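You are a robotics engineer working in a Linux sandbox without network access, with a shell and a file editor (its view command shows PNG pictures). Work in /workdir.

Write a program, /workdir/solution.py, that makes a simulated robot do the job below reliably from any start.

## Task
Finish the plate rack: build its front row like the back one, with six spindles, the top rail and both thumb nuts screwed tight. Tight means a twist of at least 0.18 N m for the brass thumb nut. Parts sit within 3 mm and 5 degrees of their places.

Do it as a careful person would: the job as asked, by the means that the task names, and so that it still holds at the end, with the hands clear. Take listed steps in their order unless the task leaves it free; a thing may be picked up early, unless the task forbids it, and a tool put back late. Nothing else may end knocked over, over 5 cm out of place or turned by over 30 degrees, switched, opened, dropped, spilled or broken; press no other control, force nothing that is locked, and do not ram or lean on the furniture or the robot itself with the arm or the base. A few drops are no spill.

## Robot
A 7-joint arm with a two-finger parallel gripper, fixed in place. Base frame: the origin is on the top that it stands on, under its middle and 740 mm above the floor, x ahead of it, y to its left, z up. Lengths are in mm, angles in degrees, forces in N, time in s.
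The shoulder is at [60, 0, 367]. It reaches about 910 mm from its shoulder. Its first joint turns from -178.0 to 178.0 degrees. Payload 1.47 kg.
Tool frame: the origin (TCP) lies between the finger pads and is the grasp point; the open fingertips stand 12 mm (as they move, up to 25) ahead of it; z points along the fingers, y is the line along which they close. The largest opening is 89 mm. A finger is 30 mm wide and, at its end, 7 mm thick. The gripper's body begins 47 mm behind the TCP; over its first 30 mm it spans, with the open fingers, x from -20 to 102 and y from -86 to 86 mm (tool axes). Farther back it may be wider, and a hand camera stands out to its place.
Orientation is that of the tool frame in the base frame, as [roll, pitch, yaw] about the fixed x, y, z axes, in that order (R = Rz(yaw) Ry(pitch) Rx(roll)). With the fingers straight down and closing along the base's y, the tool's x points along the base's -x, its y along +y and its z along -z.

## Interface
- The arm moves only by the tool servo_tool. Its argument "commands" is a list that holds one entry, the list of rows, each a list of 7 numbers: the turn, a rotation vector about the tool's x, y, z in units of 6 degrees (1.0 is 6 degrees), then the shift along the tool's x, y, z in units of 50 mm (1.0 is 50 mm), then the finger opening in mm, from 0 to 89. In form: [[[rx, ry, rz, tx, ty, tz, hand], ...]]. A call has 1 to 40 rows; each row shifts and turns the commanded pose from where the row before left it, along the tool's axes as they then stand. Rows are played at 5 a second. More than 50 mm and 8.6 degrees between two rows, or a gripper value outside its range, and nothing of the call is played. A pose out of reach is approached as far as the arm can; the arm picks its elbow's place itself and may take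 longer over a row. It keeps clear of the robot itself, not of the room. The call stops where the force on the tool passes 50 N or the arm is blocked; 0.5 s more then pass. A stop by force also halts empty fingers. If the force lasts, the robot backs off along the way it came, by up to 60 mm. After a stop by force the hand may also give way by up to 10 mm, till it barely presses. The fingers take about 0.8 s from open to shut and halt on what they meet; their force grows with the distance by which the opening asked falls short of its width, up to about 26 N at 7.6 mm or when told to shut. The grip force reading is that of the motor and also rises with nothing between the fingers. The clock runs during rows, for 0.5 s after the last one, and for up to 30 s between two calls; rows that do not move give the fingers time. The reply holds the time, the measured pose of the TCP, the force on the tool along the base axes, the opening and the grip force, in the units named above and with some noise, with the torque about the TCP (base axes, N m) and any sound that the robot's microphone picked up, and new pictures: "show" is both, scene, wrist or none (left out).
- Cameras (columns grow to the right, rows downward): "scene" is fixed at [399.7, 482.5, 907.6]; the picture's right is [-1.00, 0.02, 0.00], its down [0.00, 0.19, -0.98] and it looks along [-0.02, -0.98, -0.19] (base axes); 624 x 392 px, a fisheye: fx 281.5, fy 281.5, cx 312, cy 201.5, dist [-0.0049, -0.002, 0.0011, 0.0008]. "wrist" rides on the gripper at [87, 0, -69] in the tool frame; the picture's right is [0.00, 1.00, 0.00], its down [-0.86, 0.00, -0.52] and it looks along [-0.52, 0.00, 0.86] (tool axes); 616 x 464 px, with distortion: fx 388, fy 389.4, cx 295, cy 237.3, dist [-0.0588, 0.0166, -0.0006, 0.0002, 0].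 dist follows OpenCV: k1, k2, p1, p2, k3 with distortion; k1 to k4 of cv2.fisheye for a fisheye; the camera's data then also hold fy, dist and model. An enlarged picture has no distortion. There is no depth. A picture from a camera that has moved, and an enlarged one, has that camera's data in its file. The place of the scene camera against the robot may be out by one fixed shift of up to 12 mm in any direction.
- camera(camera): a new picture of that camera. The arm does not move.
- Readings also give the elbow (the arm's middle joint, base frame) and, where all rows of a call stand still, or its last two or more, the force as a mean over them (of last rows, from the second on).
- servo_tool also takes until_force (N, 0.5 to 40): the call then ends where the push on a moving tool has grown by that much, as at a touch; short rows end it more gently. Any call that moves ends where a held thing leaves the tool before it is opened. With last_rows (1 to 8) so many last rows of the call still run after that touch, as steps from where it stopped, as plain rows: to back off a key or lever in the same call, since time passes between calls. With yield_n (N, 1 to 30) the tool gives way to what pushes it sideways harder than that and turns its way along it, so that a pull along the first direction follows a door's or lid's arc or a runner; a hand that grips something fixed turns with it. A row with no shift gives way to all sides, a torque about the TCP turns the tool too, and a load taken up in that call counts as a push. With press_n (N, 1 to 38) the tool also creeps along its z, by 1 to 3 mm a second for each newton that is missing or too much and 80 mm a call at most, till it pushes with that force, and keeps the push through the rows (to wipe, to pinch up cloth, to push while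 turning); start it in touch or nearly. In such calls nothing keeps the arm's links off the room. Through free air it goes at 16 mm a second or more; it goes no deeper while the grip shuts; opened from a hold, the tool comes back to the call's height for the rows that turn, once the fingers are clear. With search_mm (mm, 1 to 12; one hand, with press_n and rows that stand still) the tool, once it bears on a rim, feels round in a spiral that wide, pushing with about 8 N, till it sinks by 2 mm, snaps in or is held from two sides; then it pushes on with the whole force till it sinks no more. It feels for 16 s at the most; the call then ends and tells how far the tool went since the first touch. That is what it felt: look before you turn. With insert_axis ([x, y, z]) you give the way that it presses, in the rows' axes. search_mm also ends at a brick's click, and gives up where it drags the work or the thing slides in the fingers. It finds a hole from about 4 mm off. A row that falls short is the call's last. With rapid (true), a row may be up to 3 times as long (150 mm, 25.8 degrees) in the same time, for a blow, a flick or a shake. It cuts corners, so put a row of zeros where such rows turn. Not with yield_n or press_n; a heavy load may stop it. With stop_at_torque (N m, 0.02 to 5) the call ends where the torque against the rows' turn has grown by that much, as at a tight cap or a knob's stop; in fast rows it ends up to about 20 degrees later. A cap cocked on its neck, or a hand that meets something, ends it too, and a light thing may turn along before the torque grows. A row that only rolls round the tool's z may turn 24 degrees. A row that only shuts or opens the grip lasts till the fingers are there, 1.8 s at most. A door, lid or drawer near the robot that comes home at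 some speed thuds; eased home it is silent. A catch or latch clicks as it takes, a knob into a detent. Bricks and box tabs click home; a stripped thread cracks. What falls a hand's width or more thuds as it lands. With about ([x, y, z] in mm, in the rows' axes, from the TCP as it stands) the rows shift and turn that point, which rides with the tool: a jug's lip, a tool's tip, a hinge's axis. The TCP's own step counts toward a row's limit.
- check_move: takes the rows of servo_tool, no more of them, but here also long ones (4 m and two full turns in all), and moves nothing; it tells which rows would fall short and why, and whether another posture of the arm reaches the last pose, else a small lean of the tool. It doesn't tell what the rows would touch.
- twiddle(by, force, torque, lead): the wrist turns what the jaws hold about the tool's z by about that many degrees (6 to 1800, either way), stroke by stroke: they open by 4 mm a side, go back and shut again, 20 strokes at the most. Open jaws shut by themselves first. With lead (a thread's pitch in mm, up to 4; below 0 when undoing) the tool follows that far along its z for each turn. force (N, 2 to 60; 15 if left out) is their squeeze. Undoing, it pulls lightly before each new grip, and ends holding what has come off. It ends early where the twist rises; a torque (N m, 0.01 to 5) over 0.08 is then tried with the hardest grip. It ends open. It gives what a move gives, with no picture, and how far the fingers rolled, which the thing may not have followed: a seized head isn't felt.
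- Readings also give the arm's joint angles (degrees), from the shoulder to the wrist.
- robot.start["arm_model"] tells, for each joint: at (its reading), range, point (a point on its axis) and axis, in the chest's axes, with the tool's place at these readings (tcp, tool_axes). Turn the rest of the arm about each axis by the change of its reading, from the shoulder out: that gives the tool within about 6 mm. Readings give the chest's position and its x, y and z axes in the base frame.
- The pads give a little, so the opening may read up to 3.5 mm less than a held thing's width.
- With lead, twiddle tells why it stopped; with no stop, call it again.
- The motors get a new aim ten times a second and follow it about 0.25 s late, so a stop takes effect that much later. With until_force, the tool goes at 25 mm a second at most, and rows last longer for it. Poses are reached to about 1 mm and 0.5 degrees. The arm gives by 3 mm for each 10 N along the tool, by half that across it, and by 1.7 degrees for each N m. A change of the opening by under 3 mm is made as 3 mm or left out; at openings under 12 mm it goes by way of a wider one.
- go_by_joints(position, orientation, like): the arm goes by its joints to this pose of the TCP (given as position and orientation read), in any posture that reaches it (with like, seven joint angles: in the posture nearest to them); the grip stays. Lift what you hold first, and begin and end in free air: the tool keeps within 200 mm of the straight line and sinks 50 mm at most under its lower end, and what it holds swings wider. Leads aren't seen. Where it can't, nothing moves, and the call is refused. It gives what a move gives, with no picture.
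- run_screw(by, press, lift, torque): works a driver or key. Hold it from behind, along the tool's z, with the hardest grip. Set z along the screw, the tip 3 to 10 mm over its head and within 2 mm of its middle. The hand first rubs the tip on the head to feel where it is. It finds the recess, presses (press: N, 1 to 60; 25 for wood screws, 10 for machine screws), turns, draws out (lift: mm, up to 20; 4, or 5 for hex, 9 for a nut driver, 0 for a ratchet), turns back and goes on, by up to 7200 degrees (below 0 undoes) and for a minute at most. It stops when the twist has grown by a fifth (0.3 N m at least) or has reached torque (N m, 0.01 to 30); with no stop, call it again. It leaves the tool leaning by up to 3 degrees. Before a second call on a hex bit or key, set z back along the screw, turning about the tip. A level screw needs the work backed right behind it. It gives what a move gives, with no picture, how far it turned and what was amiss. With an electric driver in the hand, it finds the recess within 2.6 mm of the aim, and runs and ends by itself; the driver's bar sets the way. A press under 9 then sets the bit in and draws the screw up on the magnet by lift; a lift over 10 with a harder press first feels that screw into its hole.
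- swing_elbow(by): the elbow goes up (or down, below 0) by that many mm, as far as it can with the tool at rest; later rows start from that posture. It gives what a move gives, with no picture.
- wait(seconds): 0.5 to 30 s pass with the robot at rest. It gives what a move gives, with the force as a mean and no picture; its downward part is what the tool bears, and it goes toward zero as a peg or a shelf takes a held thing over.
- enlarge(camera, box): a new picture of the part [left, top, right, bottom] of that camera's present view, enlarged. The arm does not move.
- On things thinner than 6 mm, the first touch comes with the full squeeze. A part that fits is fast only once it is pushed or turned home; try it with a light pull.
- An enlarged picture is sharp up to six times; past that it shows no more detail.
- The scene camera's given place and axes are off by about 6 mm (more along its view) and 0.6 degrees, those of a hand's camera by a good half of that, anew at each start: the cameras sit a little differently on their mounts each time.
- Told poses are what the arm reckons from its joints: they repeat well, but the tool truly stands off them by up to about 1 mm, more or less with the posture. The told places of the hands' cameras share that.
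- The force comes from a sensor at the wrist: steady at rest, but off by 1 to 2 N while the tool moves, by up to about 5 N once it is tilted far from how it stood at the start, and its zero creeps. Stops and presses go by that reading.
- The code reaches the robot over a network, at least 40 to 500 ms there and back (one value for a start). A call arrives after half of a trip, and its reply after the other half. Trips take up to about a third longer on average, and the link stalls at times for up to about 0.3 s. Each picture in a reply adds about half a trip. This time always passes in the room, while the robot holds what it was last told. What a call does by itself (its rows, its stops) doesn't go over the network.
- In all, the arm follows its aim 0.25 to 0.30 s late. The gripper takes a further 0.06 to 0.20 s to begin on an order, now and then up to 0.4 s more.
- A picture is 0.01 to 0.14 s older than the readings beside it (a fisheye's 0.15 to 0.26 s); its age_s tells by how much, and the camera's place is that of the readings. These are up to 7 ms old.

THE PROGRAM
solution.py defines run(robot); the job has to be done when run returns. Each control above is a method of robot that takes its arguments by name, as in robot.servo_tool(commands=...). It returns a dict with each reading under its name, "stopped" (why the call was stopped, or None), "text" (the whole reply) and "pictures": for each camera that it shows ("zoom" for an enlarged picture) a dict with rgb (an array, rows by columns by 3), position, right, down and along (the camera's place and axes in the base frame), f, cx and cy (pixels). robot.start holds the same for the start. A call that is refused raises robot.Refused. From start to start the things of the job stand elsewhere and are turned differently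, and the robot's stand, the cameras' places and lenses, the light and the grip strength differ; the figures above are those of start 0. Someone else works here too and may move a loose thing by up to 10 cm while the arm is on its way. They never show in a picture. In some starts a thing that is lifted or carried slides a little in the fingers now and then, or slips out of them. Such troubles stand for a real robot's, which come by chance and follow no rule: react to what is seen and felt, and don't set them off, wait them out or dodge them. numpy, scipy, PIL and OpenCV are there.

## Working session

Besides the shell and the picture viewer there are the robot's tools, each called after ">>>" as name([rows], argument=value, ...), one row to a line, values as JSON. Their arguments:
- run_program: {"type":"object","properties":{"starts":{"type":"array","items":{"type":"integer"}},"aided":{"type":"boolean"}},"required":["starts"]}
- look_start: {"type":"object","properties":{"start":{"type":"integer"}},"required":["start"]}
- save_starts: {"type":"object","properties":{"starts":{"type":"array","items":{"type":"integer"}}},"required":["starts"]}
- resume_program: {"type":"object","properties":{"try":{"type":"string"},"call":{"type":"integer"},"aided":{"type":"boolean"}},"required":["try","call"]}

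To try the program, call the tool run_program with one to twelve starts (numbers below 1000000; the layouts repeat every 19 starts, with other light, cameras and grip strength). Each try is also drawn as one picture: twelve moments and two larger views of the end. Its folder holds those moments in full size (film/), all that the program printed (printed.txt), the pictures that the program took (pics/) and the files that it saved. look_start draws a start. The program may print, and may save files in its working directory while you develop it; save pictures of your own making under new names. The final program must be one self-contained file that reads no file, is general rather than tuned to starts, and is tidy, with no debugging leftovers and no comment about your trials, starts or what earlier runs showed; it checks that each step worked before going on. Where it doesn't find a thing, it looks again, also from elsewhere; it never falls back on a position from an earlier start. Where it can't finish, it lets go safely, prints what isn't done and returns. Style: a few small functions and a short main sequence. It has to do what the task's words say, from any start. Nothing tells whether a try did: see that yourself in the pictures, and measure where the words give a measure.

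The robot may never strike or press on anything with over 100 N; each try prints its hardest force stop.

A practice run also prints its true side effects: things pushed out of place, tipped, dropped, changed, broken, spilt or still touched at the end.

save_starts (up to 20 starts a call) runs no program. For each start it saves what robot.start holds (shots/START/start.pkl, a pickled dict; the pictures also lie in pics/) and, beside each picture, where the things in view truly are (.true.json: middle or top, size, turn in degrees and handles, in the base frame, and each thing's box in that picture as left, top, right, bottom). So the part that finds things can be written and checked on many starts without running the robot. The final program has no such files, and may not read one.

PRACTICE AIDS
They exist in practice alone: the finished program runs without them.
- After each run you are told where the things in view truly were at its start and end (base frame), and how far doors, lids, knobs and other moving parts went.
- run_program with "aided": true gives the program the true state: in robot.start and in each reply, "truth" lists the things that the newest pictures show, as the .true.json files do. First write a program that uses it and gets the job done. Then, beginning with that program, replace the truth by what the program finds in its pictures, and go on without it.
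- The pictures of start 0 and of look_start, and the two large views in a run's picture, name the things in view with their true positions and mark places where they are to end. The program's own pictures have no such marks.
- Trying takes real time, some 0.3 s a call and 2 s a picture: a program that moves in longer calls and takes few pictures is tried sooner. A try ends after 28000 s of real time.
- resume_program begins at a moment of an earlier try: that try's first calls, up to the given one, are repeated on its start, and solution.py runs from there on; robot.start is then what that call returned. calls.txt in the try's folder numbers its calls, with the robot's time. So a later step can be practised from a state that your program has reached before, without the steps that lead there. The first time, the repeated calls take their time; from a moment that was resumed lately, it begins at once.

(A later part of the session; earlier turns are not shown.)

```bash
cd /workdir; cat src/c_parts.py src/d_arm.py
```

```text
# ---------------------------------------------------------------- the kinds of part
# Each has its frame in the middle of its underside. masks(|x|, |y|) are the part and its
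# surroundings seen from above, hue is what sets it off, grips are poses of the tool on it,
# sink is how far it goes down into its place, and pushes are the forces tried there.
# A fallen one is tried in each of its tumbles, and is pinched at one of its waists with one of its rolls.

IN_HAND = (1.5, 1, 1.5, 0.4, 1, 0.2)


def slides(xs, zs, turns):
    """The ways in which a part may have moved between the pads, in the tool's frame."""
    return np.reshape(np.array([pose((x, 0, z)) for x in xs for z in zs])[:, None]
                      @ [pose(turn=(0, turn, 0)) for turn in turns], (-1, 4, 4))


def pinch(x, low, lean, roll=0):
    """A tool pose on a part, with the lowest corner of the fingertips at the height low."""
    corner = 15 * abs(np.sin(np.radians(lean))) + 26 * abs(np.sin(np.radians(roll)))
    return (pose((x, 0, 9), (roll, 0, 0)) @ pointing_down(UP * (low + corner - 9), 0, lean)
            @ pose((0, 0, -FINGERTIP)))


class Holder:
    size, hue, contrast, turns = (36.3, 36.3, HOLDER_TOP), (0.5, 0, 0.5), 0.4, (0,)

    @staticmethod
    def masks(x, y):
        return (np.maximum(x, y) < 15) & (np.hypot(x, y) > 9), abs(np.maximum(x, y) - 24) < 4

    @staticmethod
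    def outline(eye):
        return rectangle(*Holder.size, [7, 7])


class Spindle:
    name, size, opening, hover = "spindle", (12.0, 12.0, SPINDLE_LENGTH), 30.0, 66.0
    sink = BASE_TOP - HOLE_FLOOR
    grips = [pointing_down(UP * SPINDLE_LENGTH, 0, lean) @ pose((max(lean, 0) / 4 - 4, 0, 16))
             for lean in (0, 12, -12, 24, -24)]
    symmetry, stand_off = range(0, 360, 15), (0, 14, 32)
    put_turns = [side + turn for side in (-90, 90) for turn in (-30, 30, -45, 45)]
    count, pushes = 6, (5, 12)
    waists, rolls = [UP * z for z in (160, 140, 115, 86)], (0,)
    tumbles = slides((0, -5, 5), (0, -7, 7), (0, -3, 3))

    @staticmethod
    def socket(eye):
        return circle(6.2, UP * (Spindle.sink - 0.5), 32)

    @staticmethod
    def end(eye, z=SPINDLE_LENGTH):
        """The edges of a chamfered end that can be seen from eye."""
        outward = 1 if z else -1
        facing = (eye[2] - z) * outward / (np.hypot(*eye[:2]) + 1)
        arc = 2 * np.degrees(np.arccos(np.clip(-0.64 * facing, -1, 1)))
        face = circle(4.4, (0, 0, z), 20, heading(eye), 360 if facing > 0.15 else arc)
        shoulder = circle(6.0, (0, 0, z - 2.5 * outward), 16, heading(eye), max(arc, 160))
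        return joined(face, shoulder) if arc > 60 else shoulder

    @staticmethod
    def outline(eye):
        return joined(flanks(eye, 6.0, 4, SPINDLE_LENGTH - 4, 20), Spindle.end(eye), Spindle.end(eye, 0))

    @staticmethod
    def above_base(eye):
        return joined(flanks(eye, 6.0, Spindle.sink + 4, SPINDLE_LENGTH - 4, 20), Spindle.end(eye))


class Rail:
    name, size, opening, hover = "top rail", (330.0, 28.0, RAIL_HEIGHT), 35.0, 80.0
    count, pushes, sink = 1, (5, 12, 20), STUD_TIP - RAIL_TOP + RAIL_HEIGHT
    hue, contrast, turns = (1, -2, 1), 0.08, range(-90, 90, 3)
    grips = [pinch(x, low, lean, side * roll) for x in (0, -42, 42) for lean in (0, 12, -12, 24, -24, 36)
             for low, roll in ((-7, 0), (2, 0), (-3, 5), (3, 8.5), (-7, 16), (1.5, 16))
             for side in ((1, -1) if roll else (1,))]
    symmetry = put_turns = (0, 180)
    stand_off = (0, 0, 53)
    waists, rolls = [(x, 0, 13) for x in range(-150, 151, 50)], (0, -12, 12)
    tumbles = [pose(UP * z, (roll, pitch, 0)) for z in (0, -9) for roll in (0, -25, 25) for pitch in (0, -4, 4)]
    slides = slides(range(-20, 21, 2), range(-2, 21, 2), range(-20, 21, 1))

    @staticmethod
    def masks(x, y):
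        return (x < 163) & (y < 12), (x < 180) & (y < 25) & ((x > 167) | (y > 17))

    @staticmethod
    def outline(eye):
        edges = [rectangle(*Rail.size, [34, 6])]
        for top in grid(ROW, 0, RAIL_HEIGHT)[0]:
            slope = elevation(eye - top)
            edges += [circle(8.4, top, 12)] * int(slope > 20)
            edges += [circle(6.4, top - 2 * UP, 12, heading(top - eye), 360 if slope > 55 else 170)] * int(slope > 30)
        return joined(*edges)


class Nut:
    name, size, opening, hover, sink = "thumb nut", (25.0, 25.0, NUT_HEIGHT), 42.0, 60.0, NUT_LEAD_IN
    hue, contrast, turns = (0, 1, -1), 0.33, (0,)
    grips = [pinch(0, 2, lean) for lean in (0, 12, -12, 24, -24, 33)]
    symmetry = put_turns = range(0, 360, 15)
    stand_off = (-13, 0, 29)
    count, pushes = 2, (5, 12)
    waists, rolls = [UP * 10.5], (0, -10, 10, -20, 20)
    tumbles = [upright((0, 0, 0), yaw) @ pose(turn=(0, tilt, 0))
               for tilt, step in ((0, 360), (38, 45), (90, 30), (140, 45), (180, 360)) for yaw in range(0, 360, step)]
    slides = slides(np.arange(-12, 13, 1.5), np.arange(-3, 14, 1.5), range(-30, 31, 6))

    @staticmethod
    def masks(x, y):
        return abs(np.hypot(x, y) - 8) < 4, abs(np.hypot(x, y) - 18) < 4

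    @staticmethod
    def socket(eye):
        return joined(circle(2.1, UP * NUT_LEAD_IN, 16), flanks(eye, 2.9, -4, NUT_LEAD_IN - 1.5, 8))

    @staticmethod
    def outline(eye):
        slope = elevation(eye - UP * 10)
        face, far, near = (NUT_HEIGHT, 15.2, 5.2) if slope > 0 else (0, 5.8, 15.8)
        edges = [(circle(12.5, UP * far, 16, heading(-eye), 180), True),
                 (circle(12.4, UP * (near if np.hypot(*eye[:2]) > 12 else far), 10, heading(eye), 120), True),
                 (circle(3.3, UP * face, 16), abs(slope) > 18),
                 (circle(7.5, UP * 0, 10, heading(eye), 150), slope < 18),
                 (flanks(eye, 12.5, 7, 14, 4), abs(slope) < 18)]
        return joined(*(edge for edge, seen in edges if seen))


# ---------------------------------------------------------------- finding parts that lie level

MAP = grid(*[np.arange(-270, 271, 1.5)] * 2)


def top_view(views, frame, hue):
    """A map of a hue on a level plane; the median of the views hides what stands higher."""
    pixels = [view.project(apply(frame, MAP)) for view in views]
    maps = np.ma.array([read(view.tint @ np.float32(hue), p) for view, p in zip(views, pixels)],
                       mask=[~view.contains(p) for view, p in zip(views, pixels)])
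    merged = np.ma.median(maps, 0)
    return np.float32(merged.filled(np.ma.median(merged)))


def spots(views, frame, kind):
    """Rough poses, and their contrasts, of things of a kind's hue and size on the plane of a frame."""
    layer, scores = top_view(views, raised(frame, kind.size[2]), kind.hue), []
    for turn in kind.turns:
        inside, around = kind.masks(*np.moveaxis(abs(apply(upright((0, 0, 0), -turn), MAP)), -1, 0)[:2])
        window = ndimage.find_objects(np.uint8(around))[0]
        scores.append(stand_out(layer, inside[window], around[window]))
    return [(frame @ upright(MAP[i, j], kind.turns[k]), scores[k][i, j])
            for k, i, j in peaks(np.array(scores), (99, 15, 15), kind.contrast)[:12]]


def find_level(views, frame, kind):
    """The poses of the things of a kind that stand on the plane of a frame, clearest first."""
    fits = [(*fit_outline(views, kind.outline, T, (3, 3, 0.02, 0.02, 0.02, 3), 3), contrast)
            for T, contrast in spots(views, frame, kind)]
    log('level', kind.__name__, [(round(float(s), 2), round(float(c), 2)) for _, s, c in fits[:5]])
    return [T for T, support, contrast in sorted(fits, key=lambda fit: -fit[1] * fit[2]) if support > 0.5]


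def find_standing(views, goal):
    """The pose of the spindle that stands in a hole, however it leans there, or None."""
    leans = np.array([pose(turn=turn) for turn in grid(*[np.arange(-3, 3.1, 0.5)] * 2).reshape(-1, 3)])
    spindle, share = refit(views, Spindle.above_base, goal, goal @ leans, (0.3, 0.3, 0.02, 1.5, 1.5, 0.01))
    log('standing', round(share, 2), apply(spindle, UP * 172) - apply(goal, UP * 172), truth_off(Spindle, spindle))
    return spindle if share > 0.28 and elevation(spindle[:3, 2]) > 87 else None


# ---------------------------------------------------------------- finding a spindle in the fingers

def swung(spindle, angles, axis=(0, 1, 0)):
    """Poses of a spindle that has swung about its top."""
    top = pose(UP * SPINDLE_LENGTH)
    return spindle @ top @ [pose(turn=turn) for turn in np.outer(angles, axis)] @ inverse(top)


def end_support(view, poses, z):
    """For each pose: how well it shows a spindle's end at z, with plain maple leading up to it."""
    eye = apply(inverse(poses[len(poses) // 2]), view.eye)
    side = 6 * unit(eye * (1, 1, 0)) + UP * abs(z - np.arange(4.0, 60 if z else 20))[:, None]
    colours, face = (view.sample(view.tint, in_world(poses, points)) for points in (side, UP[None] * z))
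    warmth = np.clip(np.min(colours[:, :16, 0] - colours[:, :16, 2], 1) / 0.15, 0, 1)
    plain = 1 / (1 + (np.max(abs(np.diff(colours[..., 0])), 1) / 0.25) ** 2)
    step = np.linalg.norm(face[:, 0] - colours[:, 0], axis=-1)
    return edge_support(view, poses, Spindle.end(eye, z), 0.45) * warmth * plain * (step / (step + 0.1) if z else 1)


def top_pattern(view, spindle):
    """The edges round a held spindle's top, to tell by whether it has moved since another picture."""
    top, patch = apply(spindle, UP * SPINDLE_LENGTH), grid(np.arange(-4, 4, 0.25), np.arange(-9, 5, 0.25))
    light = read(view.light, view.project(top) + view.scale(top) * patch[..., :2])
    slope = ndimage.gaussian_filter(light, (1.5, 2), order=(1, 0), mode="nearest").ravel()
    return np.sqrt(abs(slope - np.median(slope)))


def top_support(view, spindle, moves):
    return np.max([end_support(view, spindle @ moves @ inverse(spindle) @ T, SPINDLE_LENGTH)
                   for T in swung(spindle, (0, -10, 10, -20, 20))], 0)


def follow_top(view, spindle):
    """The spindle, slid along itself to where the picture shows its top."""
    moves = slides(range(-6, 7, 2), -np.arange(-4, 46, 0.4), [0])
    rows = view.project(in_world(spindle @ moves, UP[None] * SPINDLE_LENGTH))[:, 0, 1]
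    top, aside = apply(spindle, UP * SPINDLE_LENGTH), abs(moves[:, 0, 3])
    unmoved = abs(rows - view.project(top)[1]) < 1.5 * view.scale(top)
    best = np.argmax(top_support(view, spindle, moves) * (1 - aside / 30) * np.where(unmoved, 1.3, 1))
    return spindle if unmoved[best] else spindle @ moves[np.argmin(abs(rows - rows[best]) + 99 * aside)]


def follow_tip(views, spindle):
    """The spindle, swung to where the last picture shows its sides and its tip, and how well that fits."""
    view, sideways, angles = views[-1], np.arange(-15, 15.1, 0.2), np.arange(-35, 35, 0.15)
    eye, poses = apply(inverse(spindle), view.eye), swung(spindle, sideways, (1, 0, 0))
    support = edge_support(view, poses, flanks(eye, 6, 50, 140, 12), 0.8) * np.where(abs(sideways) < 0.5, 1.3, 1)
    poses = swung(poses[np.argmax(support)], angles)
    before, beyond = (edge_support(view, poses, flanks(eye, 6, *span, 6), 0.8) for span in ((3, 30), (-30, -6)))
    support = end_support(view, poses, 0) * (before - beyond / 2)
    fits = [(*fit_outline(views, Spindle.outline, poses[k], IN_HAND, 1.2), support[k] - abs(angles[k]) / 250)
            for k, in peaks(support, 15, 0)[:4]]
    return max(fits, key=lambda fit: fit[1] + fit[2], default=(spindle, 0.0))[:2]


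# ---------------------------------------------------------------- finding parts that have fallen

def strips(view):
    """Pairs of straight edges side by side: the plane midway between, and where a spindle would show so."""
    ends = cv2.createLineSegmentDetector().detect(cv2.normalize(view.light, None, 0, 255, cv2.NORM_MINMAX, cv2.CV_8U))[0]
    ends = np.reshape([] if ends is None else ends, (-1, 2, 2))
    ends = ends[(np.linalg.norm(ends[:, 1] - ends[:, 0], axis=1) > 22) & view.contains(ends).any(1)]
    rays = unit(view.rays(ends)).reshape(-1, 2, 3)
    normals, lengths = unit(np.cross(rays[:, 0], rays[:, 1])), np.linalg.norm(rays[:, 0] - rays[:, 1], axis=1)
    short, long = np.nonzero(lengths[:, None] < lengths)
    middles = unit(rays.sum(1))
    widths, level = dot(middles[short], normals[long]), dot(normals[short], normals[long])
    good = ((abs(abs(widths[:, 0]) - 0.04) < 0.02) & (abs(level[:, 0]) > 0.99)
            & (np.linalg.norm(middles[short] - middles[long], axis=1) < lengths[long] / 2 + 0.03))
    places = view.eye + 12 / abs(widths + 1e-9) * (middles[short] - widths / 2 * normals[long])
    return unit(normals[long] + level * normals[short])[good], places[good]


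def rods(views):
    """A point and the direction of each rod that is as thick as a spindle in two views."""
    found = []
    for (a, (normals, places)), (b, (others, there)) in combinations([(v, strips(v)) for v in views], 2):
        stretch = dot(others, b.eye - a.eye) / (others @ (places - a.eye).T)
        points, ways = a.eye + stretch[..., None] * (places - a.eye), np.cross(others[:, None], normals)
        good = ((abs(stretch - 1) < 0.2) & (np.linalg.norm(ways, axis=-1) > 0.15)
                & (np.linalg.norm(np.cross(points - there[:, None], unit(ways)), axis=-1) < 80)
                & (np.linalg.norm(points - there[:, None], axis=-1) < 150))
        found += zip(points[good], unit(ways[good]))
    return found


def spot_spindles(views, boxes):
    """The middles of what may be spindles, lying in any way outside the known boxes, and their scores."""
    guesses, window = [], np.r_[-np.ones(9), np.ones(86), -np.ones(9)] / 86
    for point, way in rods(views):
        if is_inside(point, 3, boxes):
            continue
        poses = along(point, way * np.sign(way[2] + 1e-9)) @ slides([0], range(-190, 191, 2), [0])
        edges = [flanks(apply(inverse(poses[0]), view.eye), 6, 0, 1, 1) for view in views]
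        sides = [np.min([edge_support(view, poses, (points[[k]], ways[[k]]), 1.2) for k in (0, 1)], 0)
                 for view, (points, ways) in zip(views, edges)]
        score = np.convolve(np.sort(sides, 0)[-3:].mean(0), window, "valid")
        guesses.append((poses[np.argmax(score) + 9], score.max()))
    found = []
    for guess, score in sorted(guesses, key=lambda guess: -guess[1])[:20]:
        spindle, share = fit_outline(views, Spindle.outline, guess, (3, 3, 5, 2, 2, 0.01), 2.5)
        found += [(middle_of(Spindle, spindle), share * score)] if share * score > 0.15 else []
    return found


def spot_fallen(views, frame, kind, boxes):
    """The middles of what may be parts of a kind round a frame on the mat, likeliest first."""
    if kind is Spindle:
        found = spot_spindles(views, boxes)
    else:
        found = [(raised(T, kind.size[2]), contrast) for z in (-5, 2, 9, 17, 25, 33, 186, 196)
                 for T, contrast in spots(views, raised(frame, z - kind.size[2]), kind)]
    return [T for T, _ in sorted(found, key=lambda spot: -spot[1])]


def middle_of(kind, part):
    return part @ pose(UP * kind.size[2] / 2)


def fit_fallen(views, kind, middle, boxes):
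    """The pose in which a part fits the views best near a guess at its middle, and how well it does."""
    def settle(middle, turns):
        part, freedom = middle @ pose(-UP * kind.size[2] / 2), (4, 4, 4, turns, turns, 3 * (kind is Rail) + 0.01)
        for reach in (4.0, 1.5):
            part, share = fit_outline(views, kind.outline, part, freedom, reach)
        shown = np.mean([view.contains(view.project(apply(part, kind.outline(UP * 400)[0]))) for view in views])
        return part, share * shown ** 0.3

    for view in views:
        view.cover(boxes, middle[2, 3] + 15)
    for _ in range(2):
        part, score = max((settle(middle @ T, 12 if kind is Nut else 3) for T in kind.tumbles), key=lambda fit: fit[1])
        middle = middle_of(kind, part)
    flat = upright(middle[:3, 3], heading(middle[:3, 0])) @ pose(turn=(180 * (middle[2, 2] < 0), 0, 0))
    level = settle(flat, 0.01)
    log('fallen', kind.name, round(score, 2), round(level[1], 2), 'tilt', round(90 - elevation(part[:3, 2]), 1), truth_off(kind, part))
    return level if level[1] > score - 0.05 and abs(part[2, 2]) > 0.98 else (part, score)
# ---------------------------------------------------------------- the arm

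def yaw_of(tool):
    return heading(tool[:3, 1]) + 90


def twist_of(tool, near=0.0):
    """Roughly the angle of the arm's last joint at a pose."""
    return near + wrapped(bearing(tool[:3, 3]) - yaw_of(tool) - near)


def route(a, b, step, twist=0.0):
    """Poses from a to b that swing round the robot and keep its last joint within range."""
    start, end = (np.array([radius(T[:3, 3]), bearing(T[:3, 3]), T[2, 3], 0.0]) for T in (a, b))
    end[3] = end[1] - start[1] - twist_of(b) + twist_of(a, twist)
    tilt = turn_of(inverse(upright((0, 0, 0), end[3]) @ a) @ b)
    length = np.linalg.norm((end - start) * (1, np.radians(max(start[0], end[0])), 1, 0))
    count = int(max(length / step, (abs(end[3]) + np.linalg.norm(tilt)) / 8)) + 1
    level = pose(-a[:3, 3]) @ a
    return [upright(polar(*place[:3]), place[3]) @ level @ pose(turn=tilt * share)
            for share in np.arange(1, count + 1) / count for place in [start + share * (end - start)]]


def camera_pose(picture):
    T = pose(picture["position"])
    T[:3, :3] = Rotation.from_matrix(np.column_stack([picture[k] for k in ("right", "down", "along")])).as_matrix()
    return T


class Arm:
    """The robot's controls in terms of poses; aim is the pose that its motors are told to hold.

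    Of a part in the fingers, load is the kind, held the pose in the tool's frame and origin where
    it came from; pattern is what a spindle's top last looked like, and slid whether it has moved."""

    def __init__(self, robot):
        self.robot, self.reading = robot, robot.start
        self.aim, self.opening = self.tool, 89.0
        self.mount = inverse(self.tool) @ camera_pose(robot.start["pictures"]["wrist"])
        self.correction = np.eye(4)
        self.load = self.held = self.origin = self.pattern = self.slid = None

    @property
    def tool(self):
        T = pose(self.reading["position"])
        T[:3, :3] = Rotation.from_euler("xyz", self.reading["orientation"], degrees=True).as_matrix()
        return T

    @property
    def part(self):
        return self.tool @ self.held

    def bringing(self, part):
        """The tool pose that brings the held part to a pose."""
        return part @ inverse(self.held)

    def rows(self, poses):
        steps = [inverse(a) @ b for a, b in zip([self.aim, *poses], poses)]
        return [[float(x) for x in (*turn_of(s) / 6, *s[:3, 3] / 50, self.opening)] for s in steps]

    def path(self, goals, step):
        poses = route(self.aim, goals[0], step, self.reading["joint angles"][6])
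        return poses + [T for a, b in zip(goals, goals[1:]) for T in route(a, b, step)]

    def can_reach(self, goals):
        poses = self.path(goals, 8)
        sparse = poses[:-12][::-(len(poses) // 28 + 1)][::-1] + poses[-12:]
        return "would fall short" not in self.robot.check_move(commands=[self.rows(sparse)])

    def play(self, poses, **options):
        """Runs through the poses; returns why the robot stopped early, or None."""
        for first in range(0, len(poses), 40):
            batch = poses[first:first + 40]
            self.reading = self.robot.servo_tool(commands=[self.rows(batch)], **options)
            stopped = self.reading["stopped"] or next((k for k in self.reading if "out of reach" in k), None)
            self.aim = self.tool if stopped else batch[-1]
            if "left the tool" in (stopped or "") or (self.opening == 0 and self.reading["opening"] < 5):
                self.load = None
                raise Trouble("the fingers are empty")
            if stopped:
                return stopped
        return None

    def move(self, *goals, step=40):
        """A move through free air, which ends at rest."""
        stopped = self.play(self.path(goals, step) + [goals[-1]] * 2)
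        if stopped:
            raise Trouble(f"the arm was stopped: {stopped}")
        error = inverse(self.aim) @ self.tool
        if np.linalg.norm(error[:3, 3]) > 1.8 or np.linalg.norm(turn_of(error)) > 0.8:
            self.aim = self.tool

    def place(self, goal, point=(0, 0, 0)):
        """A short move that is corrected until a point of the tool stands right over its goal."""
        self.move(goal, step=15)
        for _ in range(4):
            error = apply(goal, point) - apply(self.tool, point)
            if np.hypot(*error[:2]) < 0.4:
                break
            self.move(pose(error) @ self.aim)

    def lift(self, z):
        """Takes the held part straight to a height."""
        self.move(raised(self.aim, z - (self.aim @ self.held)[2, 3]), step=12)

    def feel_down(self, depth, force, step):
        """Goes straight down until it meets something; tells whether it did."""
        return bool(self.play(self.path([raised(self.aim, -depth)], step), until_force=force))

    def grip(self, opening):
        self.opening = opening
        self.play([self.aim] * 2)

    def release(self):
        self.load = None
        self.grip(min(self.reading["opening"] + 14, 89))

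    def screw(self, angle, torque):
        """Turns what lies between the fingers; tells whether it reached the torque, and how far they rolled."""
        self.reading = self.robot.twiddle(by=angle, lead=THREAD_PITCH, torque=torque)
        self.aim, self.opening = self.tool, self.reading["opening"]
        return "rose to the torque" in (self.reading["stopped"] or ""), float(self.reading["fingers rolled"])

    def level_elbow(self):
        if abs(self.reading["joint angles"][2]) > 20:
            self.reading = self.robot.swing_elbow(by=300)

    def view(self, picture, opening=np.inf):
        told = camera_pose(picture)
        told[:3, 3] = (self.tool @ self.mount)[:3, 3]
        return View(picture, told, self.correction, opening)

    def look(self):
        return self.view(self.robot.camera(camera="wrist")["pictures"]["wrist"], self.reading["opening"])

    def zoom(self, point, size):
        """An enlarged picture, size mm wide, of a point that is in view."""
        lens = View(self.robot.start["pictures"]["wrist"], self.tool @ self.mount, self.correction)
        half = np.array([0.5, 0.375]) * np.clip(size * lens.scale(point), 104, 500)
        middle = np.clip(lens.project(point), half, lens.light.shape[::-1] - half)
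        box = [int(x) for x in (*middle - half, *middle + half)]
        return self.view(self.robot.enlarge(camera="wrist", box=box)["pictures"]["zoom"])
```

```bash
cd /workdir; cat src/e_plan.py src/f_steps.py
```

```text
# ---------------------------------------------------------------- what is in the way

def box(frame, size):
    """The middle and the half size of a box that stands on a frame."""
    return frame @ pose(UP * size[2] / 2), np.array(size) / 2


class Kit:
    """What is known of the kit. Fitted parts are in the rack's frame, all else in the base frame.

    loose parts are ready to be taken, fallen ones are not, and suspect is where one may have gone.
    blocked are the grasps that the hand did not get down to."""

    def __init__(self, rack):
        self.rack, self.board, self.suspect = rack, rack, rack
        self.holders, self.loose, self.fallen, self.blocked = [], [], [], []
        self.retries, self.wound = 0, 0.0
        self.fitted = [(Spindle, pose((x, BACK, HOLE_FLOOR))) for x in ROW]
        self.fitted += [(Rail, pose((0, BACK, RAIL_TOP - RAIL_HEIGHT)))]
        self.fitted += [(Nut, pose((x, BACK, RAIL_TOP))) for x in (-POST, POST)]

    def parts(self, kind):
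        return [T for k, T in self.loose if k is kind]

    def known(self, kind):
        return self.parts(kind) + [self.rack @ T for k, T in self.fitted if k is kind]

    def lacks(self, kind):
        return len(self.known(kind)) < 2 * kind.count

    def forget(self, part):
        self.loose = [(kind, T) for kind, T in self.loose if T is not part]

    def boxes(self):
        rack = [((0, 0, 0), (340, 170, BASE_TOP))]
        rack += [((x, y, 0), size) for x in (-POST, POST) for y in (FRONT, BACK)
                 for size in ((22, 22, RAIL_TOP - RAIL_HEIGHT), (6, 6, STUD_TIP))]
        board = [((0, 0, TABLE - 99), (3000, 3000, 99)), ((0, -35, TABLE), (600, 320, -TABLE))]
        board += [((x, -35, 0), (8, 320, 12)) for x in (-297, 297)]
        board += [((x, -155, 0), (10, 48, RAIL_REST)) for x in (-84, 84)]
        return ([box(self.rack @ pose(place), size) for place, size in rack]
                + [box(self.board @ pose(place), size) for place, size in board]
                + [box(self.rack @ T, kind.size) for kind, T in self.fitted]
                + [box(T, kind.size) for kind, T in self.loose + self.fallen + [(Holder, T) for T in self.holders]])


def hand_balls(opening):
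    """The hand as balls: x, y, z, radius, and the room that each should have."""
    profile = ((12.5, 3.5, 21.7, 3.5), (12.5, 3.5, 14, 3.5), (7, 11, 10.5, 3), (9.5, 6.5, 2, 6.5),
               (9.5, 6.5, -10, 6.5), (9, 9, -22, 7), (6, 17, -35, 10))
    fingers = [(share * x, side * (opening / 2 + y), z, r, 3)
               for x, y, z, r in profile for side in (-1, 1) for share in (-1, -0.3, 0.3, 1)]
    body = ([(0, side * (opening / 2 + y), z, 14) for side in (-1, 1) for y in (12, 37) for z in (-50, -68, -85)]
            + [(0, y, z, 32) for y in (-22, 22) for z in (-77, -100, -130)]
            + [(x, 0, z, 21) for x in (50, 87) for z in (-78, -92)]
            + [(-42, 0, z, 18) for z in (-95, -120)] + [(0, 0, z, 48) for z in (-170, -210, -247)])
    return np.array(fingers + [(*ball, 20) for ball in body])


def crowding(centres, radii, room, boxes):
    """A cost for each set of balls: 0 with room to spare, 10 where one touches a box."""
    worst = 0.0
    for middle, half in boxes:
        outside = np.maximum(abs((centres - middle[:3, 3]) @ middle[:3, :3]) - half, 0)
        gaps = np.sqrt(dot(outside, outside))[..., 0] - radii
        worst = np.maximum(worst, np.max(1 - gaps / room, -1))
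    return 10 * worst ** 4


def is_inside(point, margin, boxes):
    return bool(crowding(point[None], 0, margin, boxes) > 0)


# ---------------------------------------------------------------- choosing poses

def posture(tools):
    """The wrist, the elbow and the last three joint angles at tool poses, with the elbow up."""
    fingers = tools[..., :3, 2]
    hub = tools[..., :3, 3] - HAND_LENGTH * fingers
    forearm = ahead = unit((tools[..., :3, 3] - SHOULDER) * (1, 1, 0))
    for _ in range(4):
        wrist = hub - WRIST_OFFSET * unit(forearm - fingers * dot(forearm, fingers))
        reach = wrist - SHOULDER
        out, span = unit(reach * (1, 1, 0)) * np.sign(dot(reach, ahead)), np.sqrt(dot(reach, reach))
        corner = np.arccos(np.clip((FOREARM ** 2 + span ** 2 - UPPER_ARM ** 2) / (2 * FOREARM * span), -1, 1))
        slope = np.arctan2(reach[..., 2:], dot(reach, out)) - corner
        direct, forearm = (out * np.cos(a) + UP * np.sin(a) for a in (slope, slope - np.radians(FOREARM_KINK)))
    hinge = unit(np.cross(forearm, fingers))
    angles = (angle_about(forearm, np.cross(UP, out), hinge), angle_about(hinge, forearm, fingers),
              angle_about(fingers, hinge, -tools[..., :3, 1]))
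    return wrist, wrist - FOREARM * direct, angles


def stretch(tools):
    """The wrist's distance from the shoulder, and how much of that is towards the TCP."""
    reach = posture(tools)[0] - SHOULDER
    return np.linalg.norm(reach, axis=-1), dot(reach, unit((tools[..., :3, 3] - SHOULDER) * (1, 1, 0)))[..., 0]


def within_reach(tool):
    """The pose, shifted towards the robot or away from it as far as the arm's reach asks."""
    for _ in range(5):
        span, ahead = stretch(tool)
        shift = max(np.clip(span, 200, 630) - span, 40 - ahead)
        tool = pose(shift * unit((tool[:3, 3] - SHOULDER) * (1, 1, 0))) @ tool
    return tool


def strain(tools):
    """A cost that grows near the limits of the arm."""
    (span, ahead), (roll, bend, twist) = stretch(tools), posture(tools)[2]
    limits = [(span - 605) / 25, (230 - span) / 45, (50 - ahead) / 25, (35 - bend) / 18, (bend - 145) / 18,
              (abs(roll) - 110) / 30, (abs(twist) - 110) / 30]
    return np.sum(np.maximum(limits, 0) ** 4, 0) + 0.2 * (twist / 100) ** 2


def awkwardness(tools, kit, opening):
    """The strain, and a cost for an arm that comes near the kit or low down beside the board."""
    wrist, elbow, _ = posture(tools)
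    balls = np.vstack([hand_balls(opening), [(0, 0, 0, 50, 20)] * 8])
    centres = in_world(tools, balls[:, :3])
    centres[..., -8:, :] = np.linspace(wrist, elbow, 8, axis=-2)
    local = apply(inverse(kit.board), centres)
    beyond = np.linalg.norm(np.maximum(abs(local[..., :2] - (0, -35)) - (300, 160), 0), axis=-1) + balls[:, 3] / 2
    exposed = np.max(np.minimum(beyond, 200 - local[..., 2] + balls[:, 3]), -1)
    plinth = crowding(centres, balls[:, 3], 25, [box(pose(PLINTH[0]), PLINTH[1])]) / 2
    repeats = sum(np.max(abs(centres - apply(T, balls[:, :3]))[..., :-8, :], (-1, -2)) < 30 for T in kit.blocked)
    return (strain(tools) + crowding(centres, *balls[:, 3:].T, kit.boxes()) + plinth + 12 * repeats
            + (np.maximum(exposed, 0) / 90) ** 4)


def viewpoint(arm, target, away, twist=0.0, slant=0.0):
    """An easy tool pose from which the camera looks down at a point, about slant off the vertical."""
    options = []
    for extra in range(-32, 33, 8):
        tool = pointing_down((0, 0, 0), bearing(target) - twist, CAMERA_TILT + slant + extra)
        camera = tool @ arm.mount
        wanted = pose(target - away * camera[:3, 2] - camera[:3, 3]) @ tool
        tool = within_reach(wanted)
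        options.append((strain(tool) + (extra / 24) ** 2 + (distance(tool, wanted) / 60) ** 2, tool))
    return min(options, key=lambda option: option[0])[1]


def turned(T, turns):
    return np.array([T @ upright((0, 0, 0), turn) for turn in turns])


def grasps_on(kind, part):
    return turned(part, kind.symmetry)[:, None] @ kind.grips


def overhead(kit, tool):
    """A pose behind the tool, high enough to pass over the kit."""
    return within_reach(backed(tool, min(tool[2, 3] - kit.rack[2, 3] - CLEAR, 0) / tool[2, 2]))


def column(kit, tool, extra=0.0):
    """Poses straight above a tool pose, up to where the hand, and what hangs below it, clears the kit."""
    top = kit.rack[2, 3] + CLEAR + 60 * (1 + tool[2, 2]) + extra
    return [within_reach(raised(tool, height)) for height in np.linspace(0, max(top - tool[2, 3], 0), 5)[1:]]


def hand_crowding(arm, kit, goals):
    """The crowding of the hand at each step of the way through these poses."""
    balls = hand_balls(arm.opening)
    return crowding(in_world(np.array(arm.path(goals, 10)), balls[:, :3]), *balls[:, 3:].T, kit.boxes())


def passable(arm, kit, goals, margin=0):
    """Whether the hand clears the kit on its way through these poses, and the robot's body by a margin."""
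    inwards = unit((PLINTH[0] - goals[-1][:3, 3]) * (1, 1, 0))
    return (hand_crowding(arm, kit, goals).max() < 9
            and all(arm.can_reach([pose(shift * inwards) @ T for T in goals]) for shift in {0, margin}))


def way_up(arm, kit):
    """Poses that take the hand clear of the kit: straight up, or else back along itself."""
    ways = [column(kit, arm.aim)]
    if arm.aim[2, 2] < -0.5:
        ways += [[T, overhead(kit, T)] for T in (raised(arm.aim, height) for height in (60, 25, 0))]
    return min(ways, key=lambda way: max(hand_crowding(arm, kit, way).sum(), 5) + 20 * (not arm.can_reach(way)))


def choose_grasp(arm, kit, kind, part, goal):
    """The reachable grasp with the most room and a clear sight of the part that suits its goal, or None."""
    arm.grip(kind.opening)
    grips, grasps = np.array(kind.grips), grasps_on(kind, part)
    hovers = raised(grasps, kind.hover)
    later = awkwardness(raised(turned(goal, kind.put_turns)[:, None] @ grips, 20), kit, kind.opening).min(0)
    sight = np.linspace((hovers @ arm.mount)[..., :3, 3], apply(part, UP * kind.size[2]), 16, axis=-2)
    skew = 3 * (1 + grips[:, 2, 2]) + 8 * abs(grips[:, 2, 1]) + (grips[:, 0, 3] / 40) ** 2
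    depth = grips[:, 2, 3] + FINGERTIP * grips[:, 2, 2]
    cost = (awkwardness(grasps, kit, kind.opening) + awkwardness(hovers, kit, kind.opening) + later + skew
            + crowding(sight[..., :-2, :], 0, 10, kit.boxes()) / 3 + (depth - depth.min()) / 12 * (kind is Rail)).ravel()
    best = np.argsort(cost)[:min(120, np.sum(cost < 25))]
    for _, k, margin in sorted((cost[k] - 1.5 * margin, k, margin) for k in best for margin in (4, 0)):
        grasp, hover = grasps.reshape(-1, 4, 4)[k], hovers.reshape(-1, 4, 4)[k]
        if passable(arm, kit, [overhead(kit, hover), hover, grasp], margin):
            log('option', kind.name, np.sum(cost < cost[k]), round(cost[k], 2), 'margin', margin, 'r', radius(grasp[:3, 3]).round(), 'lean', np.degrees(np.arcsin(grasp[2, 0])).round(), 'roll', np.degrees(np.arcsin(grasp[2, 1])).round(), 'at', apply(inverse(part), apply(grasp, UP * FINGERTIP)).round(), 'span', stretch(grasp)[0].round(), np.round(posture(grasp)[2]))
            return grasp
    return None


def stand_off(kit, kind, goal):
    """Where a held part waits while it is measured: above its goal, or aside towards the rack's middle."""
    return goal @ pose(np.multiply(kind.stand_off, (1, np.sign(goal[:3, 1] @ kit.rack[:3, 1]), 1)))


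def choose_put(arm, kit, goal):
    """The held part's goal, turned so that the hand has the most room there."""
    kind, goals = arm.load, turned(goal, arm.load.put_turns)
    tools = arm.bringing(np.array([[T, stand_off(kit, kind, T)] for T in goals]))
    swing = abs(posture(tools[:, 0])[2][2] - arm.reading["joint angles"][6])
    return goals[np.argmin(awkwardness(tools, kit, kind.size[1]).sum(1) + swing / 500)]


def spindle_route(arm, kit, end):
    """Tool poses that carry an upright spindle to a pose: round the posts if the way is free, else over them."""
    start, held = arm.aim, arm.held
    (x0, y0, _), (x1, y1, _) = (apply(inverse(kit.rack), (T @ held)[:3, 3]) for T in (start, end))
    balls = np.array([(*apply(held, UP * z), 6, 8) for z in np.linspace(6, SPINDLE_LENGTH - 6, 14)])

    def passing(x, y):
        return pose((apply(kit.rack, (x, y, 0)) - (end @ held)[:3, 3]) * (1, 1, 0)) @ end

    for lane in (0, FRONT - 48):
        goals = [passing(np.clip(x0, -195, 195), lane), passing(x1, lane), end]
        tools = np.array(arm.path(goals, 8))
        if max(crowding(in_world(tools, balls[:, :3]), 6, 8, kit.boxes()) + awkwardness(tools, kit, 12)) < 6:
            return goals
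    rise = [kit.rack[2, 3] + RAIL_TOP + NUT_HEIGHT + 14 - (T @ held)[2, 3] for T in (start, end)]
    log('HIGH ROUTE')
    return [raised(start, rise[0]), within_reach(raised(end, rise[1])), raised(end, rise[1] / 2), end]


def pinches(kind, part):
    """Ways to pinch a fallen part: its frames, the tool's poses, and how slight each hold is."""
    middle, ways = middle_of(kind, part), []
    for end in (1, -1) if kind is Spindle else (1,):
        base = middle if kind is Rail else along(middle[:3, 3], end * middle[:3, 2])
        frames = turned(base @ pose(-UP * kind.size[2] / 2), kind.symmetry)
        frames = frames[abs(frames[:, 2, 1]) < 0.55]
        for frame, waist, lean, skew in product(frames, kind.waists, range(-60, 61, 15), kind.rolls):
            roll = elevation(frame[:3, 1]) + skew
            tool = pointing_down(apply(frame, waist), heading(frame[:3, 1]) - 90, lean, roll)
            ways += [(frame, tool @ pose((side, 0, depth - FINGERTIP)),
                      (6 / depth) ** 2 + (side / 14) ** 2 + (roll / 25) ** 2 + abs(skew) / 10 + (waist[0] / 70) ** 2)
                     for side in (-10, 0, 10) for depth in (3, 4.5, 6, 8, 11, 15)]
    return [np.array(values) for values in zip(*ways)]


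def resting_places(kit, kind, part):
    """Poses in which to set a fallen part down, and a cost for each.

    A spindle goes into a free holder and the rail on its supports. A nut goes upright on the mat,
    or, if that is too far to turn it at once, on its edge over the hole of a holder."""
    free = [T for T in kit.holders if all(distance(T, other) > 20 for other in kit.parts(Spindle))]
    if kind is Spindle:
        options = [(T, np.eye(4), 0.0) for T in free]
    elif kind is Rail:
        options = [(kit.board @ pose((0, -155, RAIL_REST + abs(tilt) / 4)), pose(turn=(tilt, 0, 0)), abs(tilt) / 8)
                   for tilt in (0, 15, -15)]
    elif elevation(part[:3, 2]) < -25:
        options = [(raised(T, HOLDER_TOP + 12), pose(turn=(0, tilt, 0)) @ pose(-UP * 10.5), (abs(tilt) - 90) / 8)
                   for T in free for tilt in (90, -90, 100, -100)]
    else:
        mat = [kit.board @ pose((x, -150, 10.5)) for x in (-250, -200, -140, 140, 200, 250)]
        options = [(raised(T, abs(tilt) / 10), pose(turn=(0, tilt, 0)) @ pose(-UP * 10.5), abs(tilt) / 8 + later)
                   for T in mat if all(distance(T, other) > 40 for other in kit.parts(Nut))
                   for later in [awkwardness(grasps_on(Nut, raised(T, 20)), kit, Nut.opening).min()]
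                   for tilt in (0, 15, -15)]
    return (np.concatenate([turned(T, kind.symmetry) @ tilted for T, tilted, _ in options]),
            np.repeat([cost for *_, cost in options], len(kind.symmetry)))


def transfer(kit, kind, start, end):
    """Tool poses that take a held part up from one pose, turn it in free air and bring it down over another."""
    if kind is Rail:
        return [raised(start, 30), raised(end, 30)]
    return column(kit, start, 0.8 * kind.size[2]) + column(kit, end, 0.8 * kind.size[2])[::-1]


def comes_through(kit, kind, held, goals):
    """Whether a part that is held so passes through these tool poses without catching on the kit."""
    tools = np.array([T for a, b in zip(goals, goals[1:]) for T in route(a, b, 6)])
    core = np.outer(np.linspace(-0.5, 0.5, 40), np.subtract(kind.size, min(kind.size)))
    return crowding(in_world(middle_of(kind, tools @ held), core), 4, 1, kit.boxes()).max() < 9


def choose_regrasp(arm, kit, kind, part):
    """For a fallen part: its frame, a grasp on it, and a more upright pose in which that grasp can leave it."""
    (frames, grasps, slight), (rests, rest_costs) = pinches(kind, part), resting_places(kit, kind, part)
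    costs, options = slight + awkwardness(grasps, kit, arm.opening), []
    for k in np.argsort(costs)[:min(400, np.sum(costs < 14))]:
        puts = rests @ inverse(between_pads(inverse(grasps[k]) @ frames[k], kind))
        able = np.flatnonzero((puts[:, 2, 2] < 0.05) & (strain(puts) < 10))
        totals = costs[k] + rest_costs[able] + awkwardness(puts[able], kit, arm.opening)
        options += [(totals[j], k, rests[able[j]], puts[able[j]]) for j in np.argsort(totals)[:3] if totals[j] < 20]
    log('regrasp options', np.sum(costs < 14), len(options))
    for total, k, rest, put in sorted(options, key=lambda option: option[0])[:150]:
        way = [grasps[k], *transfer(kit, kind, grasps[k], put)]
        down = [*column(kit, grasps[k])[::-1], grasps[k]]
        if (comes_through(kit, kind, inverse(put) @ rest, way)
                and passable(arm, kit, [*down, *way[1:], put]) and passable(arm, kit, down, 2)):
            log('regrasp', round(total, 1), round(costs[k], 1), round(slight[k], 1), 'leans', [round(float(np.degrees(np.arctan2(T[2, 0], -T[2, 2])))) for T in (grasps[k], put)], 'tip at', apply(inverse(frames[k]), apply(grasps[k], UP * FINGERTIP)), 'rest', apply(inverse(kit.rack), rest[:3, 3]), round(90 - elevation(rest[:3, 2])), np.round(posture(put)[2]))
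            return frames[k], grasps[k], rest
    raise Trouble(f"the fallen {kind.name} is out of reach")


# ---------------------------------------------------------------- looking round

def look_from(arm, tool):
    arm.move(tool)
    arm.level_elbow()
    return arm.look()


def survey(arm, centre, away=380):
    """Three views of the surroundings of a point."""
    around = upright(centre, bearing(centre))
    return [look_from(arm, viewpoint(arm, apply(around, (x, y, 0)), away)) for x, y in ((-70, 0), (40, -85), (40, 85))]


def scan_for_rack(arm):
    arm.move(within_reach(raised(arm.aim, max(0, 500 - arm.aim[2, 3]))))
    start = np.clip(bearing(arm.aim[:3, 3]), -40, 40)
    for angle in start + np.array([0, -45, 45, -90, 90, 120, -120, 20, -20]):
        target = polar(480, angle, 60)
        for _ in range(3):
            rack, score = spot_rack(look_from(arm, viewpoint(arm, target, 560)))
            if score >= 10:
                return rack
            if score < 5 or not 200 < radius(rack[:3, 3]) < 800:
                break
            target = np.append(rack[:2, 3], 60)
    raise Trouble("the rack was not found")


def locate_rack(arm):
    """Finds the rack, and calibrates the camera on it from five sides and from over both its ends.

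    The marks are first told apart in each view by itself, and then by all views together."""
    for away in (340, 400, 290):
        rack = scan_for_rack(arm)
        views = [look_from(arm, viewpoint(arm, apply(rack, (0, -15, 100)), away, *side))
                 for side in ((-100, 0), (-90, -20), (0, 0), (90, -20), (100, 0))]
        sightings = [sighting(view, seen) for view in views for seen, score in [spot_rack(view)] if score >= 5]
        if sum(len(marks) >= 6 for _, marks, _ in sightings) < 3:
            continue
        correction, rack, _ = calibrate(sightings, arm.correction, rack, 30)
        views += survey(arm, apply(rack, (-170, -20, 60))) + survey(arm, apply(rack, (170, -20, 60)))
        for view in views:
            view.pose = view.told @ correction
        sightings = [sighting(view, rack) for view in views]
        correction, rack, misfit = calibrate(sightings, arm.correction, rack, 30)
        log('calib', [len(s[1]) for s in sightings], round(misfit, 2), correction[:3, 3], turn_of(correction))
        if misfit < 0.6 and sum(len(marks) >= 6 for _, marks, _ in sightings) >= 4:
            arm.correction = correction
            return Kit(rack)
    raise Trouble("the rack was not seen clearly")


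def recheck_rack(arm, kit):
    """Measures the rack's place again, in case it has been shifted."""
    arm.opening = 89
    for twist in (0, -60, 60):
        view = look_from(arm, viewpoint(arm, apply(kit.rack, (0, 20, RAIL_TOP)), 300, twist))
        seen, score = spot_rack(view)
        for rack in [kit.rack] + ([seen] if score >= 5 else []):
            if rack[:3, 0] @ kit.rack[:3, 0] < 0:
                rack = rack @ upright((0, 2 * BACK, 0), 180)
            marks = sighting(view, raised(rack, kit.rack[2, 3] - rack[2, 3]))
            log('recheck marks', len(marks[1]))
            if len(marks[1]) >= 5:
                _, rack, misfit = calibrate([marks], arm.correction, kit.rack, 0.001)
                log('recheck', len(marks[1]), round(misfit, 2), (inverse(kit.rack) @ rack)[:3, 3], turn_of(inverse(kit.rack) @ rack))
                if misfit < 0.8:
                    kit.rack = rack
                    return view
    raise Trouble("the rack was not found again")


def is_empty(views, mouth, size):
    """Whether any of the views shows a dark hole of radius size at a point."""
    return any(find_disc(view, mouth, size, -1, 3) is not None for view in views)


def take_stock(arm, kit):
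    """Finds the holders, the spindles in them, the rail and the nuts."""
    holders, loose, all_views = [], [], []
    for side in (-1, 1):
        middle = kit.rack @ pose((side * 220, -40, 0))
        views = survey(arm, apply(middle, UP * 60))
        found = [T for T in find_level(views, middle, Holder) if np.all(abs(apply(inverse(middle), T[:3, 3])[:2]) < (65, 150))]
        holders += found[:3]
        loose += [(Spindle, T.copy()) for T in found[:3] if not is_empty(views, apply(T, UP * HOLDER_TOP), 7)]
        loose += [(Nut, T) for T in find_level(views, middle, Nut)[:1]]
        all_views += views
    loose += [(Rail, T) for T in find_level(all_views, kit.rack @ pose((0, -100, RAIL_REST)), Rail)[:1]]
    log('stock', len(holders), [(k.name[:3], *apply(inverse(kit.rack), T[:3, 3]).round().tolist()) for k, T in loose])
    if len(holders) < 6:
        raise Trouble("the spindles' holders were not found")
    left, right = np.reshape([T[:3, 3] for T in holders], (2, 3, 3)).mean(1)
    kit.board = upright((*(left + right)[:2] / 2, kit.rack[2, 3]), heading(right - left)) @ pose((0, 5, 0))
    kit.holders, kit.loose = holders, loose
```

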